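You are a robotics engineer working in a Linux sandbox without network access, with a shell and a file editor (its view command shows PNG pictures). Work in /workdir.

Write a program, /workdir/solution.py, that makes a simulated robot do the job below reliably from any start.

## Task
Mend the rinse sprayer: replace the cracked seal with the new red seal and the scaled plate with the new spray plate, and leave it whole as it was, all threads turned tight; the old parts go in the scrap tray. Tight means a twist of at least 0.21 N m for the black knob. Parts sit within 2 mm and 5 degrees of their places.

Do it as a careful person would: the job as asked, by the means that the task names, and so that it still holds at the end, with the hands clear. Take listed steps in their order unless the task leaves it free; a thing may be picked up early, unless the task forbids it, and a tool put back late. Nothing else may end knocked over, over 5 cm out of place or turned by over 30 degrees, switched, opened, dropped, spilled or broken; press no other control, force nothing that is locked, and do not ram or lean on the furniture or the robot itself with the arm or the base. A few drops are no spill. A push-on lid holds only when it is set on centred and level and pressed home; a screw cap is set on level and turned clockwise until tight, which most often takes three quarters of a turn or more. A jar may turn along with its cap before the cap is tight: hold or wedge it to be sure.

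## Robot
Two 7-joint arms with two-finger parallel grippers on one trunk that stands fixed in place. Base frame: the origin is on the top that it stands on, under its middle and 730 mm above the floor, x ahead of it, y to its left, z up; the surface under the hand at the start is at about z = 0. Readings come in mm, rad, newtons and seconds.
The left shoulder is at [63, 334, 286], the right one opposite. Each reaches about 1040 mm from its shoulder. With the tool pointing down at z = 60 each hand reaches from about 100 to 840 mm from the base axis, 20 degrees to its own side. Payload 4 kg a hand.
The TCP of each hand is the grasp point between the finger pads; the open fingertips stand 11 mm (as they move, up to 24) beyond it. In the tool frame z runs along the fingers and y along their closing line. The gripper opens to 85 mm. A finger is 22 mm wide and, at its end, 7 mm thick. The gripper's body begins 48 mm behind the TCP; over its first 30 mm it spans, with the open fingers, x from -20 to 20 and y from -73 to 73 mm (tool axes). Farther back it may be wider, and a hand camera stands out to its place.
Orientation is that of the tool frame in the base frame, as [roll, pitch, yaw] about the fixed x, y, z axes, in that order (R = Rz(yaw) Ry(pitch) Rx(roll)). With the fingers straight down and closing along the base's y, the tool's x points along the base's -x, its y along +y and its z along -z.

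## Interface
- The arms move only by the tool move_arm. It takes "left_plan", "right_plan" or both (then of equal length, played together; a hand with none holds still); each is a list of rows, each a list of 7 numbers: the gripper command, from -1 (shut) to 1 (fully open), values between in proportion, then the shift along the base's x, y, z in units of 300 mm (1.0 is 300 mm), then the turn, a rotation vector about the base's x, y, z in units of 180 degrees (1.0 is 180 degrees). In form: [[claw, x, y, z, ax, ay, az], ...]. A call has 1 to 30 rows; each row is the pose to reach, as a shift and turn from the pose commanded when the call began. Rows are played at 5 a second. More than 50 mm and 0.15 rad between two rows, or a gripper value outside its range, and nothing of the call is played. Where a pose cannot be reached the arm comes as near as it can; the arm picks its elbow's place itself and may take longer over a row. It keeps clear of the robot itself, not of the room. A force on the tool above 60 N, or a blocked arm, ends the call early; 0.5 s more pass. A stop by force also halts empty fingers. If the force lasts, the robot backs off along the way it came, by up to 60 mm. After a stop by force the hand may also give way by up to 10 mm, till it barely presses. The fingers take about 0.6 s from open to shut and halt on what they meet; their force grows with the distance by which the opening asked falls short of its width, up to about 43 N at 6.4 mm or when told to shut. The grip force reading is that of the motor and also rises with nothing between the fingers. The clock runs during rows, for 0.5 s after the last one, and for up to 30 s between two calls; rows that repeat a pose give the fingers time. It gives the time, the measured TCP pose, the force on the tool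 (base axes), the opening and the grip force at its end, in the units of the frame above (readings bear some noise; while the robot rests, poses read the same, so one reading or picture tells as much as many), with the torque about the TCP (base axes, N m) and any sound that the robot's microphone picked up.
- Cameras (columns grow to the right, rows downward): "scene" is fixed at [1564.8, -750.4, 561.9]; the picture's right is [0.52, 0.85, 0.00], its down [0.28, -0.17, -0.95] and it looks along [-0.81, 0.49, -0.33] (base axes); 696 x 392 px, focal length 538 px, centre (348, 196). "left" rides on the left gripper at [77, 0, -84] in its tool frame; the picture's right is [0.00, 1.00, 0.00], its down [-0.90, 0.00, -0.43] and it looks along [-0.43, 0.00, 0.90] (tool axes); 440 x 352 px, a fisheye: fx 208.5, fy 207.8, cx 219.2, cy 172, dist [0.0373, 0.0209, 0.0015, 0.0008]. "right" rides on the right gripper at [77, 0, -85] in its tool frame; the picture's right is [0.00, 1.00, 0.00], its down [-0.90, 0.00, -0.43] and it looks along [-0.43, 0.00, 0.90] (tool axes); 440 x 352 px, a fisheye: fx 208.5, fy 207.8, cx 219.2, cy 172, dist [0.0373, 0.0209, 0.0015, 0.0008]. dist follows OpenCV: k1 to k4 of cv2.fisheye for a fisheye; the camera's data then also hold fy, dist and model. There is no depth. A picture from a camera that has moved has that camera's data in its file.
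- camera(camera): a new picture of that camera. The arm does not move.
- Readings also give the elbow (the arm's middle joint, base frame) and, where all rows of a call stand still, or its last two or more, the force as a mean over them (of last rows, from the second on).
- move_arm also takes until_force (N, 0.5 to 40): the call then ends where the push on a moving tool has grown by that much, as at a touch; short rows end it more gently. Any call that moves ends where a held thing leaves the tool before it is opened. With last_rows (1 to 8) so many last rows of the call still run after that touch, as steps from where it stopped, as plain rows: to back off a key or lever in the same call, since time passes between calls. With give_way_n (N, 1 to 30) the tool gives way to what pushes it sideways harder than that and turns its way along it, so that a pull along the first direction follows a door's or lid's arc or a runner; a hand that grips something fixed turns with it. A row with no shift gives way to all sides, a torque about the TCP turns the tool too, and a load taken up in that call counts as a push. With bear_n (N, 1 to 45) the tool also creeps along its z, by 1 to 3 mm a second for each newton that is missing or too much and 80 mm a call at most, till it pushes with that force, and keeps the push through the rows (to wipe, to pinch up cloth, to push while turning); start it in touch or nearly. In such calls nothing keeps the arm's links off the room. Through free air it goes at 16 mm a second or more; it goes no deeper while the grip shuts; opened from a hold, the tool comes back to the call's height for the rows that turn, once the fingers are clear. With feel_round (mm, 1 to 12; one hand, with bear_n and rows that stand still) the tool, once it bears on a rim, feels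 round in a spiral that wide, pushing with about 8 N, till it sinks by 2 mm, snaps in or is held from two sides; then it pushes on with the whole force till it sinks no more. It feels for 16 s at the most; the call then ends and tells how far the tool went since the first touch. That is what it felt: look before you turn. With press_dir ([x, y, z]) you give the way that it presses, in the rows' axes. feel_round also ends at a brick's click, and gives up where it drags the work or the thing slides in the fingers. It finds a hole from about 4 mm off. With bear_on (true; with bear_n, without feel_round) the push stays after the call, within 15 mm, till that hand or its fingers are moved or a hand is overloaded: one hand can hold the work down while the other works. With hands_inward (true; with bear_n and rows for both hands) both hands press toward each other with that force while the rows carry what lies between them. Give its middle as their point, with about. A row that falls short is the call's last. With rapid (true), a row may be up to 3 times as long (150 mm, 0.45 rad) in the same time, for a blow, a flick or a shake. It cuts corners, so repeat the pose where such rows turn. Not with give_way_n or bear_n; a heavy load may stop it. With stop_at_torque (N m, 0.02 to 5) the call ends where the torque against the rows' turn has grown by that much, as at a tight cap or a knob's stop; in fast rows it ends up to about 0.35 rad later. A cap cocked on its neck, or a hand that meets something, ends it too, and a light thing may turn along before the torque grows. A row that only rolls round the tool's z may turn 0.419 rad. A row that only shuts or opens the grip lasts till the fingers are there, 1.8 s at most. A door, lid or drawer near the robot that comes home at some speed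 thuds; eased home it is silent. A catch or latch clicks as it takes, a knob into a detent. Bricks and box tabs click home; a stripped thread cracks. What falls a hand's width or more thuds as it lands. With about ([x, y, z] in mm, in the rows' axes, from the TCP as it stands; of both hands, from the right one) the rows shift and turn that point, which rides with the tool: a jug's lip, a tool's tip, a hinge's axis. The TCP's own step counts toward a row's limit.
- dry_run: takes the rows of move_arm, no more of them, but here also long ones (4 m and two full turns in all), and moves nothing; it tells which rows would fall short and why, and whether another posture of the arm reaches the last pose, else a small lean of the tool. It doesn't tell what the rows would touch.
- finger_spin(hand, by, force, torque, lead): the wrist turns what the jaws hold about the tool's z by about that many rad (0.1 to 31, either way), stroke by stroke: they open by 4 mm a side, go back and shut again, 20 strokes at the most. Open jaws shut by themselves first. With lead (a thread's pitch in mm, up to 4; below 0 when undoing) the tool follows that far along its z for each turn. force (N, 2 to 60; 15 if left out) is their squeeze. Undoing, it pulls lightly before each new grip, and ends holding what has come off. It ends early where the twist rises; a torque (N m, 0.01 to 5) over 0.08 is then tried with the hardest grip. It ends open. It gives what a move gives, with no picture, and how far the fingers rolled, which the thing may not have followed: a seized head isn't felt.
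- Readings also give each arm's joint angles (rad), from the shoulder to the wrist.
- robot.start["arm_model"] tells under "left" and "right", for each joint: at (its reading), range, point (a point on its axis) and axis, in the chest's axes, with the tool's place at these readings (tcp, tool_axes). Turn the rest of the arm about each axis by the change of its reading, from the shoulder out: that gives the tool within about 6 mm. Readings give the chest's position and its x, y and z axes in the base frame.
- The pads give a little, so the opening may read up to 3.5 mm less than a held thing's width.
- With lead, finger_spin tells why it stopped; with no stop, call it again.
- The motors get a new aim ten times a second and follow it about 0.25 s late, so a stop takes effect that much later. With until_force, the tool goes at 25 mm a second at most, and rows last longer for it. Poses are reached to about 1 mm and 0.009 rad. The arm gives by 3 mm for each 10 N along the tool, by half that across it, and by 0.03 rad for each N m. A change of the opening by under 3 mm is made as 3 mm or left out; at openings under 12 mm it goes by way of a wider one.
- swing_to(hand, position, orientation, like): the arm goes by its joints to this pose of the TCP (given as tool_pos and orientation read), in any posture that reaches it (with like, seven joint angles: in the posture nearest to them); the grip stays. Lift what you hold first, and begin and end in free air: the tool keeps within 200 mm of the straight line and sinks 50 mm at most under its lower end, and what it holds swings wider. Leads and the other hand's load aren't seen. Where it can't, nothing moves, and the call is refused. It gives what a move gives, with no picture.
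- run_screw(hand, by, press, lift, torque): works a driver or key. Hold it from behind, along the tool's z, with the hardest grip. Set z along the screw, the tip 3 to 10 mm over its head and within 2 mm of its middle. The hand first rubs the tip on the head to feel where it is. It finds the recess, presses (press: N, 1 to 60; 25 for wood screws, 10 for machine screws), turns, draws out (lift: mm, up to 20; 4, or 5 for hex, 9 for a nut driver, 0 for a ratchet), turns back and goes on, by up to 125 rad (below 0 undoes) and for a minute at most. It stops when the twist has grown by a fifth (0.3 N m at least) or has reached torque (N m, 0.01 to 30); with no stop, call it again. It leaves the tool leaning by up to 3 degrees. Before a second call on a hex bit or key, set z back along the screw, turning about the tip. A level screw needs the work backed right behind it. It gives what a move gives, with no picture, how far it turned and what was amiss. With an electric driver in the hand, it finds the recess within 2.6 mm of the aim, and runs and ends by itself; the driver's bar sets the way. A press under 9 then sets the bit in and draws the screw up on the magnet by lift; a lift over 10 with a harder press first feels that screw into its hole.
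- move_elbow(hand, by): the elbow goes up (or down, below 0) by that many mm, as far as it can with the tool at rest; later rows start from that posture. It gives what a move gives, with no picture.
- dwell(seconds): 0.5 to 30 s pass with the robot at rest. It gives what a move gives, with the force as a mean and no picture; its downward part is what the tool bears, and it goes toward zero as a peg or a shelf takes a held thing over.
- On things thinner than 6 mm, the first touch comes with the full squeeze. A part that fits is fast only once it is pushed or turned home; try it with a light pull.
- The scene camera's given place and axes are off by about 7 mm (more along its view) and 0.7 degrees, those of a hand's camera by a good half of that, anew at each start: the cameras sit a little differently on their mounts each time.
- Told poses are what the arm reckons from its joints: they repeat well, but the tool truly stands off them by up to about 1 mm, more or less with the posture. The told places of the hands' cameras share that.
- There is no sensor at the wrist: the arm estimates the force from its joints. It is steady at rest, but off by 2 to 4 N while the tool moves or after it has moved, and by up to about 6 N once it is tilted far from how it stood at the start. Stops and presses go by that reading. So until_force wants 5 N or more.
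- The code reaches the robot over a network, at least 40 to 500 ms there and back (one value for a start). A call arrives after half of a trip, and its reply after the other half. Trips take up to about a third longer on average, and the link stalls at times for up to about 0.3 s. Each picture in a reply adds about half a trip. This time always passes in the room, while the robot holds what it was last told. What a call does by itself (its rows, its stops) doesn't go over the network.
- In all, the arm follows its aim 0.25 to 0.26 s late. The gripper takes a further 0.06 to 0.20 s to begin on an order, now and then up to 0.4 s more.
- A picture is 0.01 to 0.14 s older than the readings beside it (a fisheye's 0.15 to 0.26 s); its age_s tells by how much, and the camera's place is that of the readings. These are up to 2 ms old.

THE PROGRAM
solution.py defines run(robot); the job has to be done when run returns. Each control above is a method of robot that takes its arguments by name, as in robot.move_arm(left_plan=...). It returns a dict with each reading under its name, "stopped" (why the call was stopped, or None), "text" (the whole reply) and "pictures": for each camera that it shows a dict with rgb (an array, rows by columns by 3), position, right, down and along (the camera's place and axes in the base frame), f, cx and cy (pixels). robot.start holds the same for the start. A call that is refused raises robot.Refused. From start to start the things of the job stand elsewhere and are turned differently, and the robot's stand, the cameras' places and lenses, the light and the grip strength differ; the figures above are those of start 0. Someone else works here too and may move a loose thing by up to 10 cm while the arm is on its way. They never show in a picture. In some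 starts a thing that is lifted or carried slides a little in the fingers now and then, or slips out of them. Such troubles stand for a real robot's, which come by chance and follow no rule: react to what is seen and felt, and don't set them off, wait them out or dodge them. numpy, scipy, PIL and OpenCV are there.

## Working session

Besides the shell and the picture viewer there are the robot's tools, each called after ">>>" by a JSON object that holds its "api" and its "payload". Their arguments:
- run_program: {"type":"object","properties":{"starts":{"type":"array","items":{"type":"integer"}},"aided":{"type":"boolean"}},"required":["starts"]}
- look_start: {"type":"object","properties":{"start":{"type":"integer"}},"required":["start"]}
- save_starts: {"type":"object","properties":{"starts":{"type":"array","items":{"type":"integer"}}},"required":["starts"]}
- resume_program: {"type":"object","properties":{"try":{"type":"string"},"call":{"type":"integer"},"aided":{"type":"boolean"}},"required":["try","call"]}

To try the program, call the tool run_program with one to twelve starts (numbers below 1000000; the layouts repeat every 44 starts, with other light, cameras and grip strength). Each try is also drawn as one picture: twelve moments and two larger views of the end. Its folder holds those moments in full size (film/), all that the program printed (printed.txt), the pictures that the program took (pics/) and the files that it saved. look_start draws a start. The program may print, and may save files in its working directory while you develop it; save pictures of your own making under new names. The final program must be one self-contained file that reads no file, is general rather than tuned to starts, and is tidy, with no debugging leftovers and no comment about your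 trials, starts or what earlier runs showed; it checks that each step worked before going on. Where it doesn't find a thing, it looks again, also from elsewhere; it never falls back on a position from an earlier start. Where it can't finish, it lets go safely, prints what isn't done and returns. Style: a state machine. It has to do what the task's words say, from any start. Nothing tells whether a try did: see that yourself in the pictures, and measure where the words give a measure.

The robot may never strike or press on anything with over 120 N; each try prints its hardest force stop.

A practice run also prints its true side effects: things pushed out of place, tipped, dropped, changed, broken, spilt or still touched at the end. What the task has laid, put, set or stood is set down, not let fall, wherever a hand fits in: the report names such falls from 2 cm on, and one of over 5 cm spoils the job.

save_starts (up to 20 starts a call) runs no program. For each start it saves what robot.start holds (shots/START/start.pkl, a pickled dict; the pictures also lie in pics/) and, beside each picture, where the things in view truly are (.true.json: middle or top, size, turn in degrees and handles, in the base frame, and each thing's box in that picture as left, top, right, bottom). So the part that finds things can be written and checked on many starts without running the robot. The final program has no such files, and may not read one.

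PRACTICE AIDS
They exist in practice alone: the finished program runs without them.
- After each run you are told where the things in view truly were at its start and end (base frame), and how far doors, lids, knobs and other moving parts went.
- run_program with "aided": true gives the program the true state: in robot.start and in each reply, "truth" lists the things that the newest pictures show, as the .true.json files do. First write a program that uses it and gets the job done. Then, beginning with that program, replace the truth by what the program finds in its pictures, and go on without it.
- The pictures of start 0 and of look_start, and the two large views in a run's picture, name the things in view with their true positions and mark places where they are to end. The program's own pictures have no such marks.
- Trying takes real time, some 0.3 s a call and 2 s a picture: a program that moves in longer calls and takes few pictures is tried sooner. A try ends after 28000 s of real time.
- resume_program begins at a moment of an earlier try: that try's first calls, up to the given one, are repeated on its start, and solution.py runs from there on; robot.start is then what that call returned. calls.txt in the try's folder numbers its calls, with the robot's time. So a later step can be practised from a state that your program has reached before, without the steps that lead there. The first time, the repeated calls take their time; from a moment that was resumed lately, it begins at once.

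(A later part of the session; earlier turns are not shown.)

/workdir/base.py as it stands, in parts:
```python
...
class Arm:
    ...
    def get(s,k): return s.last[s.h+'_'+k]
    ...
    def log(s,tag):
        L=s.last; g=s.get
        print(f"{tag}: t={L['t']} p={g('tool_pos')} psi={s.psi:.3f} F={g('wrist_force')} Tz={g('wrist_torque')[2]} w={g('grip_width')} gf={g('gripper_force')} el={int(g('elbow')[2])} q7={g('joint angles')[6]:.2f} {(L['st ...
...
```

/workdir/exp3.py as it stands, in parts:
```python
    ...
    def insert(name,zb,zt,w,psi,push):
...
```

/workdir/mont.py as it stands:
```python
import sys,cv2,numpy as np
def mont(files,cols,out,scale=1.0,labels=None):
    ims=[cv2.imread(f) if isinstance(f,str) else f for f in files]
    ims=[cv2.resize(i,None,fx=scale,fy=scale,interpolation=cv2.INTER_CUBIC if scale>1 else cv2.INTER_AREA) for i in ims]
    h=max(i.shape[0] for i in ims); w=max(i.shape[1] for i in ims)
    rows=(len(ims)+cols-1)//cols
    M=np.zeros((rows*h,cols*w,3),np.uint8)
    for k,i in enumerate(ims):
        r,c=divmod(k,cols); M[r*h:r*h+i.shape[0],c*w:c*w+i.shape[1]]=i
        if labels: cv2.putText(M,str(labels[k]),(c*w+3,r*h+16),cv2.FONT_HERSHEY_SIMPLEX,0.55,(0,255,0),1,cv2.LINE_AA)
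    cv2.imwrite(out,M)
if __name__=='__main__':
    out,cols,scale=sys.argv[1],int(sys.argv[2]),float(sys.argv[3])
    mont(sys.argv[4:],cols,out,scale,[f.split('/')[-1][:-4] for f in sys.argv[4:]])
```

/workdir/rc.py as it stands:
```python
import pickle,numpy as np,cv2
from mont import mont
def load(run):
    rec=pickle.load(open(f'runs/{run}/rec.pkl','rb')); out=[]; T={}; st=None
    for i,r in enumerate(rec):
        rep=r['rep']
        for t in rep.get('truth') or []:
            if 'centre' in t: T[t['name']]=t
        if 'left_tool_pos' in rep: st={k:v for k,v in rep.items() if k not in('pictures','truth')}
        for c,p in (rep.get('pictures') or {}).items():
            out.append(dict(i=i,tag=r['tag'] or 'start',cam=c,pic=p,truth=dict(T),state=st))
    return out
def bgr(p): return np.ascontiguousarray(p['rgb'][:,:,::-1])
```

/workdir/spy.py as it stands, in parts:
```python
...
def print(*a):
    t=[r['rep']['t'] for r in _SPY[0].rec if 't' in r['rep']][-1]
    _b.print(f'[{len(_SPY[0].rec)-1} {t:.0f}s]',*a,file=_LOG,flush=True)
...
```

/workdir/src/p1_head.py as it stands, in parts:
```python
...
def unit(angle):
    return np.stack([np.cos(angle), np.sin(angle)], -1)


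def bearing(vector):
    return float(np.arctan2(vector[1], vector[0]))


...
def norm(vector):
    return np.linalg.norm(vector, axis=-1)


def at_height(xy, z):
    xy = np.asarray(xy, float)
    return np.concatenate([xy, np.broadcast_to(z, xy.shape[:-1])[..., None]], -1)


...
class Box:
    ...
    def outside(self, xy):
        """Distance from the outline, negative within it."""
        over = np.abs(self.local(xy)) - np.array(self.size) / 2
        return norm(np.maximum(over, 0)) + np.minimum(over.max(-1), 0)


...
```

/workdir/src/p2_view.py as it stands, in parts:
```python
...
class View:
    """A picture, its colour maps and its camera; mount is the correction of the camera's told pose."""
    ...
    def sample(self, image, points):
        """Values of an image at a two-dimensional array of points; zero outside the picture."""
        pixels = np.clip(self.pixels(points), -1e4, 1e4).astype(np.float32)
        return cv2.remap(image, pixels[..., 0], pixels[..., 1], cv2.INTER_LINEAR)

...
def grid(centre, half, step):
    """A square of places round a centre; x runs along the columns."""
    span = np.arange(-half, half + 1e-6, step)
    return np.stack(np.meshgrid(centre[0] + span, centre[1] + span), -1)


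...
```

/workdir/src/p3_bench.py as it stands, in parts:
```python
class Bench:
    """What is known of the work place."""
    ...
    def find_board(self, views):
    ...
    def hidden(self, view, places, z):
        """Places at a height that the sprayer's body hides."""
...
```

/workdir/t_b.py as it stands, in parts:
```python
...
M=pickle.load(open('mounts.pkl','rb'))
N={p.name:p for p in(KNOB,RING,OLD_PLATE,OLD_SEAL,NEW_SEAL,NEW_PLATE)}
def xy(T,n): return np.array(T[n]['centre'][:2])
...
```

```bash
cd /workdir && cat > t_col.py <<'E'
from t_b import *
import collections
D=collections.defaultdict(list)
def fresh(run):
    rec=pickle.load(open(f'runs/{run}/rec.pkl','rb'))
    for i,r in enumerate(rec):
        if r['name']=='camera' and r['kw']['camera']!='scene':
            c=r['kw']['camera']; st=[q['rep'] for q in rec[:i] if 'left_tool_pos' in q['rep']][-1]
            yield i,r['tag'],r['rep']['pictures'][c],{t['name']:t for t in r['rep'].get('truth') or [] if 'centre' in t},st,c
if __name__=='__main__':
  for st in M:
    for i,tag,pic,T,s,h in fresh(f'011_start{st}'):
        v=View(pic,M[st]); tcp=np.array(s[h+'_tool_pos'])
        yl=v.is_yellow*v.free>0.9; ref=np.median(v.rgb[yl][:,1]) if yl.sum()>500 else np.nan
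        for n,t in T.items():
            if n not in N or t['tilt']>10: continue
            p=N[n]; c=np.array(t['centre']); top=c[2]+p.height/2
            held=norm(c-tcp)<40 and s[h+'_gripper_force']>0.9
            if held: where='held'
            elif c[2]>100:
                if not tag.startswith(('top','done')) or max(q['centre'][2] for m,q in T.items() if m in N and norm(np.array(q['centre'][:2])-c[:2])<5)>c[2]: continue
                where='stud'
            else: where=('near' if v.place[2]<200 else 'far')+('T' if c[2]-p.height/2>10.5 else '')
            r=np.linspace(*((3,10) if p is KNOB else (24.5,28) if p is RING else (19,24)),4)
            ang=np.linspace(0,6.283,36)
            if held: ang=bearing(v.place[:2]-c[:2])+np.linspace(-1,1,20)
            pts=at_height(c[:2]+r[:,None,None]*unit(ang),top)
            if not held and (v.sample(v.free,pts).mean()<0.99 or norm(v.place[:2]-c[:2])>0.8*(v.place[2]-top)): continue
            if where.startswith(('far','near')) and 'rinse sprayer' in T:
                b=Bench(); b.foot=Box(xy(T,'rinse sprayer'),np.radians(T['rinse sprayer']['yaw']),FOOT_SIZE)
                if b.hidden(v,pts[...,:2],top).any(): continue
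            g=np.median(v.sample(v.rgb,pts)[...,1])
            D[n,where].append([np.median(v.sample(m,pts)) for m in(v.yellow,v.red,v.blue)]+[g/ref,g/255])
  for k in sorted(D):
    a=np.array(D[k]); print(f'{k[0][-11:]:11} {k[1]:5} {len(a):3}',' | '.join(f'{n} '+' '.join('%.2f'%x for x in np.nanpercentile(a[:,j],[0,50,100])) for j,n in enumerate(['yel','red','blu','G/b','G'])))
E
python3 t_col.py 2>&1 | cut -c1-200
```

```text
black knob  far   132 yel -1.15 0.02 0.17 | red -1.28 0.02 0.08 | blu -0.24 -0.05 0.56 | G/b 0.24 0.42 0.61 | G 0.15 0.25 0.40
black knob  held   60 yel -0.41 -0.22 -0.04 | red -0.39 -0.17 -0.02 | blu 0.01 0.14 0.28 | G/b 0.01 0.04 0.26 | G 0.01 0.03 0.19
black knob  near   15 yel -0.44 -0.21 0.01 | red -0.43 -0.17 0.03 | blu -0.05 0.15 0.30 | G/b 0.03 0.07 0.46 | G 0.02 0.05 0.29
 guard ring far    76 yel -0.92 -0.72 -0.42 | red -1.13 -0.87 -0.46 | blu 0.30 0.46 0.53 | G/b 0.42 0.56 0.63 | G 0.23 0.34 0.44
 guard ring farT    1 yel -0.65 -0.65 -0.65 | red -0.76 -0.76 -0.76 | blu 0.43 0.43 0.43 | G/b 0.59 0.59 0.59 | G 0.27 0.27 0.27
 guard ring held   70 yel -1.82 -1.15 0.01 | red -3.58 -1.57 -0.02 | blu -0.03 0.61 0.78 | G/b 0.11 0.28 0.43 | G 0.06 0.18 0.31
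 guard ring near   13 yel -1.34 -1.10 -0.89 | red -1.97 -1.47 -1.12 | blu 0.53 0.59 0.66 | G/b 0.20 0.31 0.61 | G 0.10 0.18 0.33
 guard ring stud   22 yel -1.06 -0.76 -0.53 | red -1.45 -0.90 -0.59 | blu 0.37 0.47 0.59 | G/b 0.49 0.61 0.74 | G 0.31 0.38 0.45
racked seal farT    4 yel 0.10 0.13 0.15 | red 0.19 0.22 0.23 | blu -0.35 -0.35 -0.29 | G/b 0.37 0.38 0.40 | G 0.17 0.20 0.23
racked seal held   18 yel -0.05 0.03 0.12 | red -0.00 0.12 0.20 | blu -0.28 -0.14 0.00 | G/b 0.03 0.18 0.27 | G 0.01 0.11 0.17
racked seal nearT   1 yel 0.16 0.16 0.16 | red 0.22 0.22 0.22 | blu -0.37 -0.37 -0.37 | G/b 0.32 0.32 0.32 | G 0.14 0.14 0.14
racked seal stud   12 yel 0.07 0.14 0.17 | red 0.12 0.20 0.22 | blu -0.36 -0.34 -0.18 | G/b 0.31 0.40 0.45 | G 0.19 0.25 0.27
red seal    far    60 yel 0.05 0.09 0.17 | red 0.51 0.56 0.61 | blu -0.72 -0.66 -0.57 | G/b 0.31 0.43 0.52 | G 0.16 0.26 0.37
red seal    held   55 yel -1.38 0.06 0.33 | red -1.92 0.59 0.64 | blu -0.72 -0.64 0.66 | G/b 0.04 0.17 0.70 | G 0.02 0.11 0.46
red seal    near   12 yel 0.03 0.07 0.09 | red 0.54 0.58 0.61 | blu -0.70 -0.64 -0.58 | G/b 0.12 0.25 0.32 | G 0.07 0.14 0.24
red seal    stud   12 yel 0.04 0.09 0.10 | red 0.45 0.50 0.53 | blu -0.62 -0.59 -0.50 | G/b 0.39 0.49 0.53 | G 0.26 0.28 0.36
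caled plate farT   15 yel -0.07 0.22 0.23 | red -0.06 0.12 0.14 | blu -0.37 -0.32 0.04 | G/b 0.66 1.00 1.13 | G 0.30 0.54 0.79
caled plate held   20 yel -0.01 0.13 0.17 | red -0.11 0.01 0.10 | blu -0.27 -0.14 0.02 | G/b 0.05 0.39 0.78 | G 0.02 0.26 0.47
caled plate nearT   2 yel -0.19 0.03 0.25 | red -0.17 -0.03 0.11 | blu -0.35 -0.11 0.12 | G/b 0.28 0.64 1.01 | G 0.13 0.30 0.47
caled plate stud   12 yel -0.96 0.19 0.23 | red -1.25 0.10 0.13 | blu -0.34 -0.29 0.56 | G/b 0.40 0.89 0.98 | G 0.22 0.54 0.66
spray plate far    86 yel -0.36 0.02 0.12 | red -0.40 0.01 0.07 | blu -0.16 -0.03 0.28 | G/b 0.44 0.75 2.08 | G 0.25 0.41 1.00
spray plate held   56 yel -1.84 -0.34 0.04 | red -3.54 -0.31 0.06 | blu -0.10 0.24 0.78 | G/b 0.11 0.22 0.62 | G 0.06 0.13 0.39
spray plate near   15 yel -0.33 -0.00 0.08 | red -0.35 -0.00 0.04 | blu -0.11 -0.01 0.26 | G/b 0.20 0.45 1.02 | G 0.11 0.28 0.75
spray plate stud   12 yel -0.04 0.00 0.01 | red -0.04 0.00 0.03 | blu -0.04 -0.00 0.04 | G/b 0.98 1.51 1.77 | G 0.53 0.97 1.00
```

```bash
cd /workdir && cat > t_circ.py <<'E'
from t_col import *
def circles(v,places,z,radius,eps=0.03,band=2.0):
    step=places[0,1,0]-places[0,0,0]
    pts=at_height(places,z)
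    im=cv2.GaussianBlur(np.log(v.sample(v.rgb,pts)+20),(0,0),0.7)
    gy,gx=np.gradient(im,axis=(0,1)); g=gx+1j*gy
    e=(g**2).sum(-1)/((np.abs(g)**2).sum(-1)+eps**2)*(cv2.erode(v.sample(v.free,pts),np.ones((5,5)))>0.99)
    s=grid((0,0),step*np.ceil((radius+4)/step),step); w=np.exp(-((norm(s)-radius)/band)**2); k=w/w.sum()*np.exp(2j*np.arctan2(s[...,1],s[...,0]))
    f=lambda a,b: cv2.filter2D(a.astype(np.float32),-1,b.astype(np.float32),borderType=cv2.BORDER_CONSTANT)
    return f(e.real,k.real)+f(e.imag,k.imag)
D=collections.defaultdict(list); F=collections.defaultdict(list)
eps=float(sys.argv[1])
for st in M:
    for i,tag,pic,T,s,h in fresh(f'011_start{st}'):
        if not tag.startswith(('top','done','far','near','high')): continue
        v=View(pic,M[st])
        if 'scrap tray' in T: yaw=np.radians(T['scrap tray']['yaw']); board=Box(xy(T,'scrap tray')+300*unit(yaw),yaw,BOARD_SIZE)
        elif tag=='high': continue
        if 'rinse sprayer' in T: b=Bench(); b.foot=Box(xy(T,'rinse sprayer'),np.radians(T['rinse sprayer']['yaw']),FOOT_SIZE)
        places=grid(v.place[:2],300,2); rng=norm(places-v.place[:2])
        for p in(KNOB,RING,NEW_PLATE):
            sc=circles(v,places,8+p.height,p.radius,eps); ok=(board.outside(places)<10)&(rng<1.0*v.place[2])&~b.hidden(v,places,20)
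            for n,t in T.items():
                if n not in N: continue
                c=np.array(t['centre']); d=norm(places-c[:2])
                if c[2]<60:
                    if N[n].radius==p.radius and t['tilt']<5 and v.sample(v.free,at_height(c[:2]+32*unit(np.arange(12.))[None],20)).min()>0.99 and ok[d<32].all() and (d<32).sum()>700:
                        k=(sc*(d<10)).argmax(); D[n,'near' if v.place[2]<200 else 'far'].append((sc.flat[k],d.flat[k]))
                    if (N[n] is KNOB)==(p is KNOB) or p is KNOB: ok&=d>35
            k=(sc*ok).argmax(); F[p.name].append((round(float(sc.flat[k]),2),st,i))
for k in sorted(D):
    a=np.array(D[k]); print(k,len(a),'score',np.round(np.percentile(a[:,0],[0,5,50,100])*100),'err',np.percentile(a[:,1],[50,100]))
for k in F: print(k,sorted(F[k])[::-1][:5])
E
python3 t_circ.py 0.04 2>&1 | cut -c1-200; python3 t_circ.py 0.1 2>&1 | cut -c1-200
```

```text
('black knob', 'far') 54 score [+83.0 +84.0 +86.0 +93.0] err [+1.6 +5.8]
('black knob', 'near') 13 score [+80.0 +81.0 +93.0 +96.0] err [+1.2 +2.6]
('blue guard ring', 'far') 47 score [+86.0 +94.0 +96.0 +97.0] err [+2.3 +5.4]
('blue guard ring', 'near') 13 score [+74.0 +83.0 +91.0 +97.0] err [+2.2 +3.8]
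('cracked seal', 'far') 4 score [+76.0 +78.0 +88.0 +94.0] err [+2.5 +3.2]
('red seal', 'far') 23 score [+86.0 +87.0 +90.0 +94.0] err [+3.0 +8.8]
('red seal', 'near') 9 score [+76.0 +76.0 +84.0 +91.0] err [+1.6 +2.6]
('scaled plate', 'far') 1 score [+89.0 +89.0 +89.0 +89.0] err [+4.3 +4.3]
('spray plate', 'far') 45 score [+84.0 +89.0 +94.0 +97.0] err [+1.1 +3.6]
('spray plate', 'near') 11 score [+72.0 +72.0 +80.0 +84.0] err [+1.3 +1.6]
black knob [(0.62, 64, 120), (0.6, 54, 169), (0.53, 77, 145), (0.5, 73, 167), (0.49, 56, 147)]
blue guard ring [(0.58, 56, 172), (0.55, 69, 195), (0.51, 73, 191), (0.5, 77, 193), (0.5, 77, 169)]
spray plate [(0.63, 56, 172), (0.59, 73, 197), (0.59, 45, 197), (0.55, 69, 195), (0.55, 58, 196)]
('black knob', 'far') 54 score [+71.0 +74.0 +78.0 +82.0] err [+1.6 +5.8]
('black knob', 'near') 13 score [+73.0 +73.0 +88.0 +91.0] err [+1.2 +1.8]
('blue guard ring', 'far') 47 score [+65.0 +86.0 +90.0 +91.0] err [+3.1 +7.3]
('blue guard ring', 'near') 13 score [+62.0 +74.0 +86.0 +92.0] err [+2.1 +4.6]
('cracked seal', 'far') 4 score [+69.0 +70.0 +78.0 +82.0] err [+2.5 +3.2]
('red seal', 'far') 23 score [+65.0 +66.0 +74.0 +83.0] err [+2.7 +8.8]
('red seal', 'near') 9 score [+60.0 +61.0 +71.0 +80.0] err [+1.4 +2.6]
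('scaled plate', 'far') 1 score [+70.0 +70.0 +70.0 +70.0] err [+3.4 +3.4]
('spray plate', 'far') 45 score [+61.0 +72.0 +80.0 +92.0] err [+1.3 +3.6]
('spray plate', 'near') 11 score [+64.0 +65.0 +70.0 +75.0] err [+1.3 +1.6]
black knob [(0.49, 54, 169), (0.44, 77, 145), (0.42, 64, 120), (0.4, 73, 170), (0.4, 52, 3)]
blue guard ring [(0.45, 56, 172), (0.44, 73, 197), (0.42, 73, 194), (0.42, 56, 169), (0.41, 73, 191)]
spray plate [(0.5, 73, 197), (0.48, 56, 172), (0.42, 48, 142), (0.41, 69, 144), (0.41, 58, 196)]
```

```bash
cd /workdir && cat > /tmp/t.py <<'E'
import sys; sys.path.insert(0,'/workdir')
from t_b import *
from mont import mont
S=load('011_start50'); views=[View(s['pic']) for s in S[:4]]
places=grid((500,0),720,8); pts=at_height(places,8); ims=[]
for v in views:
    im=v.sample(v.rgb,pts)*v.sample(v.free,pts)[...,None]; ims.append(im[...,::-1].astype(np.uint8))
for v in views:
    ims.append(cv2.cvtColor((255*v.sample(v.is_yellow*v.free,pts)).astype(np.uint8),cv2.COLOR_GRAY2BGR))
mont(ims,4,'v/a.png',2.0)
for k in(3,4):
    b=Bench(); b.find_board(views[:k]); print(b.board)
E
python3 /tmp/t.py
```

```text
Box(centre=array([+388.0, +184.0]), yaw=np.float64(0.05235987755982989), size=(920, 350))
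Box(centre=array([+388.0, +192.0]), yaw=np.float64(0.05235987755982989), size=(920, 350))
```

View /workdir/v/a.png

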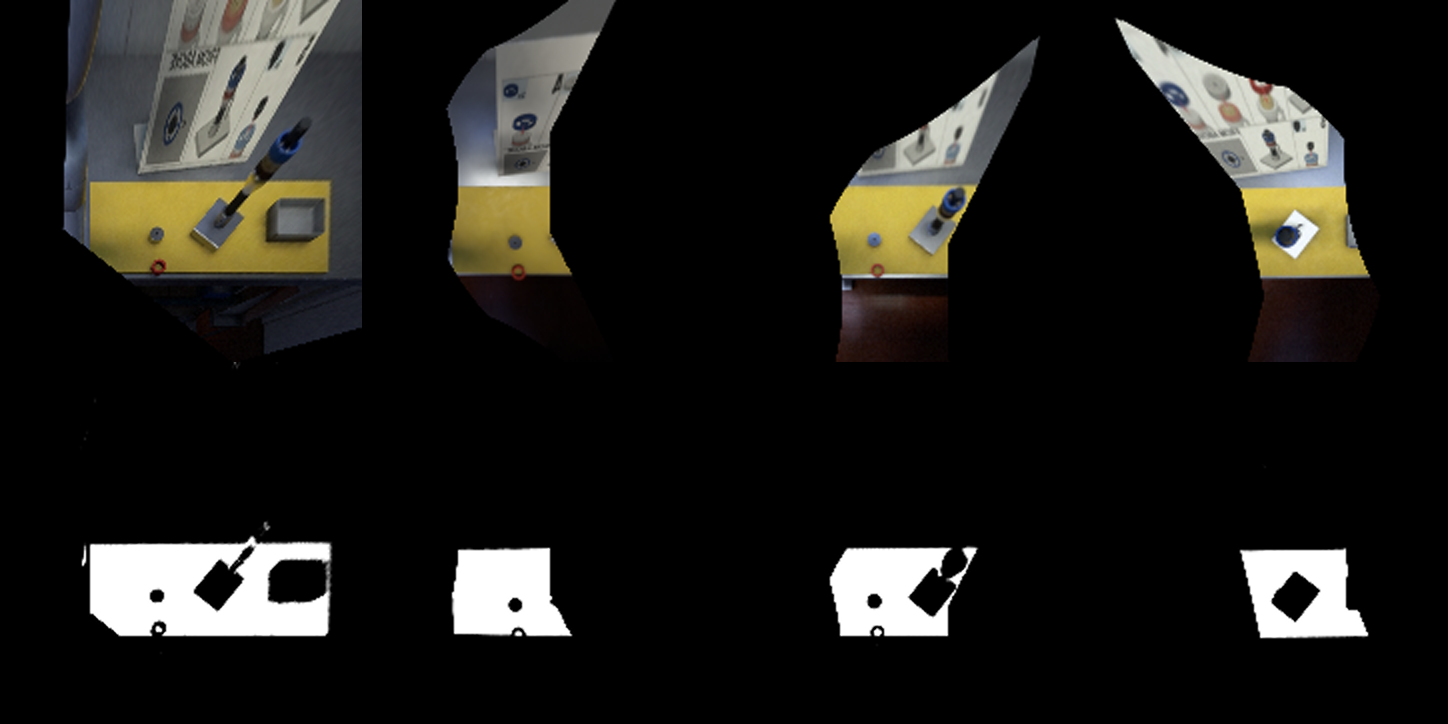

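```bash
cd /workdir && cat > /tmp/t.py <<'E'
import sys; sys.path.insert(0,'/workdir')
from t_col import *
D=collections.defaultdict(list); B=[]
for st in M:
    for i,tag,pic,T,s,h in fresh(f'011_start{st}'):
        if not tag.startswith(('top','done','far','beside','lifted')): continue
        v=View(pic,M[st]); tcp=np.array(s[h+'_tool_pos'])
        yl=v.is_yellow*v.free>0.9; ref=np.median(v.rgb[yl],0); B.append(ref/ref[1]*100)
        rgb=v.rgb*np.array([185,160,75])/ref
        for n,t in T.items():
            if n not in N or t['tilt']>10: continue
            p=N[n]; c=np.array(t['centre']); top=c[2]+p.height/2
            held=c[2]>168
            if held: where='held'
            elif c[2]>100:
                if max(q['centre'][2] for m,q in T.items() if m in N and norm(np.array(q['centre'][:2])-c[:2])<5)>c[2] or (st,n)==(56,'scaled plate'): continue
                where='stud'
            else: where='far'
            r=np.linspace(*((3,10) if p is KNOB else (24.5,28) if p is RING else (19,24)),4)
            ang=np.linspace(0,6.283,36)
            if held: ang=bearing(v.place[:2]-c[:2])+np.linspace(-1,1,20)
            pts=at_height(c[:2]+r[:,None,None]*unit(ang),top)
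            if not held and (v.sample(v.free,pts).mean()<0.99 or norm(v.place[:2]-c[:2])>0.8*(v.place[2]-top)): continue
            if where=='far' and 'rinse sprayer' in T:
                b=Bench(); b.foot=Box(xy(T,'rinse sprayer'),np.radians(T['rinse sprayer']['yaw']),FOOT_SIZE)
                if b.hidden(v,pts[...,:2],top).any(): continue
            r,g,b_=np.median(v.sample(rgb,pts).reshape(-1,3),0)
            D[n,where].append([(r-g)/(r+g+20),(g-b_)/(g+b_+20),g/160])
print(np.percentile(B,[0,50,100],axis=0))
for k in sorted(D):
    a=np.array(D[k]); print(f'{k[0][-11:]:11} {k[1]:5} {len(a):3}',' | '.join(f'{n} '+' '.join('%.2f'%x for x in np.nanpercentile(a[:,j],[0,5,50,95,100])) for j,n in enumerate(['rg','gb','L'])))
E
python3 /tmp/t.py | cut -c1-200
```

```text
[[+108.6 +100.0  +36.4]
 [+119.3 +100.0  +40.9]
 [+125.2 +100.0  +45.7]]
black knob  far   103 rg -0.03 -0.01 -0.00 0.02 0.06 | gb -0.34 -0.07 -0.04 -0.02 0.08 | L 0.24 0.33 0.41 0.50 0.61
black knob  held   12 rg -0.09 -0.07 -0.02 -0.00 -0.00 | gb -0.15 -0.14 -0.13 -0.05 -0.05 | L 0.02 0.02 0.07 0.23 0.23
 guard ring far    67 rg -0.17 -0.15 -0.13 -0.09 -0.07 | gb -0.29 -0.27 -0.24 -0.20 -0.17 | L 0.42 0.46 0.56 0.60 0.63
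 guard ring held   22 rg -0.31 -0.31 -0.16 -0.01 0.06 | gb -0.40 -0.39 -0.28 -0.14 -0.13 | L 0.20 0.23 0.30 0.42 0.43
 guard ring stud   32 rg -0.15 -0.14 -0.12 -0.08 -0.07 | gb -0.31 -0.31 -0.27 -0.22 -0.21 | L 0.49 0.51 0.61 0.76 0.79
racked seal far     4 rg 0.10 0.10 0.11 0.11 0.11 | gb 0.02 0.02 0.02 0.03 0.03 | L 0.37 0.37 0.38 0.40 0.40
racked seal held   12 rg 0.02 0.03 0.05 0.10 0.12 | gb -0.06 -0.06 -0.01 0.02 0.04 | L 0.09 0.10 0.20 0.27 0.27
racked seal stud   24 rg 0.08 0.08 0.10 0.11 0.12 | gb 0.02 0.02 0.03 0.06 0.07 | L 0.31 0.33 0.41 0.45 0.48
red seal    far    28 rg 0.35 0.35 0.39 0.41 0.41 | gb 0.02 0.03 0.06 0.11 0.12 | L 0.31 0.34 0.43 0.46 0.47
red seal    held   10 rg 0.38 0.39 0.43 0.44 0.44 | gb 0.01 0.01 0.03 0.08 0.08 | L 0.10 0.12 0.16 0.25 0.30
red seal    stud   24 rg 0.29 0.30 0.32 0.35 0.36 | gb -0.01 -0.01 0.02 0.06 0.06 | L 0.36 0.39 0.47 0.54 0.54
caled plate far    10 rg -0.05 -0.01 0.04 0.04 0.04 | gb -0.13 -0.04 0.08 0.09 0.09 | L 0.66 0.75 0.98 1.12 1.13
caled plate held   12 rg -0.04 -0.04 -0.01 0.02 0.02 | gb -0.03 -0.02 0.02 0.04 0.05 | L 0.19 0.24 0.52 0.77 0.78
caled plate stud   22 rg 0.03 0.03 0.04 0.04 0.04 | gb 0.04 0.04 0.06 0.08 0.08 | L 0.78 0.79 0.89 0.98 1.01
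spray plate far    58 rg -0.05 -0.03 0.00 0.01 0.02 | gb -0.19 -0.12 -0.05 -0.01 0.02 | L 0.48 0.49 0.76 1.77 2.08
spray plate held   11 rg -0.07 -0.06 -0.03 0.00 0.01 | gb -0.18 -0.18 -0.15 -0.08 -0.03 | L 0.15 0.16 0.23 0.44 0.60
spray plate stud   24 rg -0.03 -0.02 -0.01 0.01 0.03 | gb -0.13 -0.11 -0.05 -0.02 -0.02 | L 0.98 1.10 1.50 1.80 1.82
```

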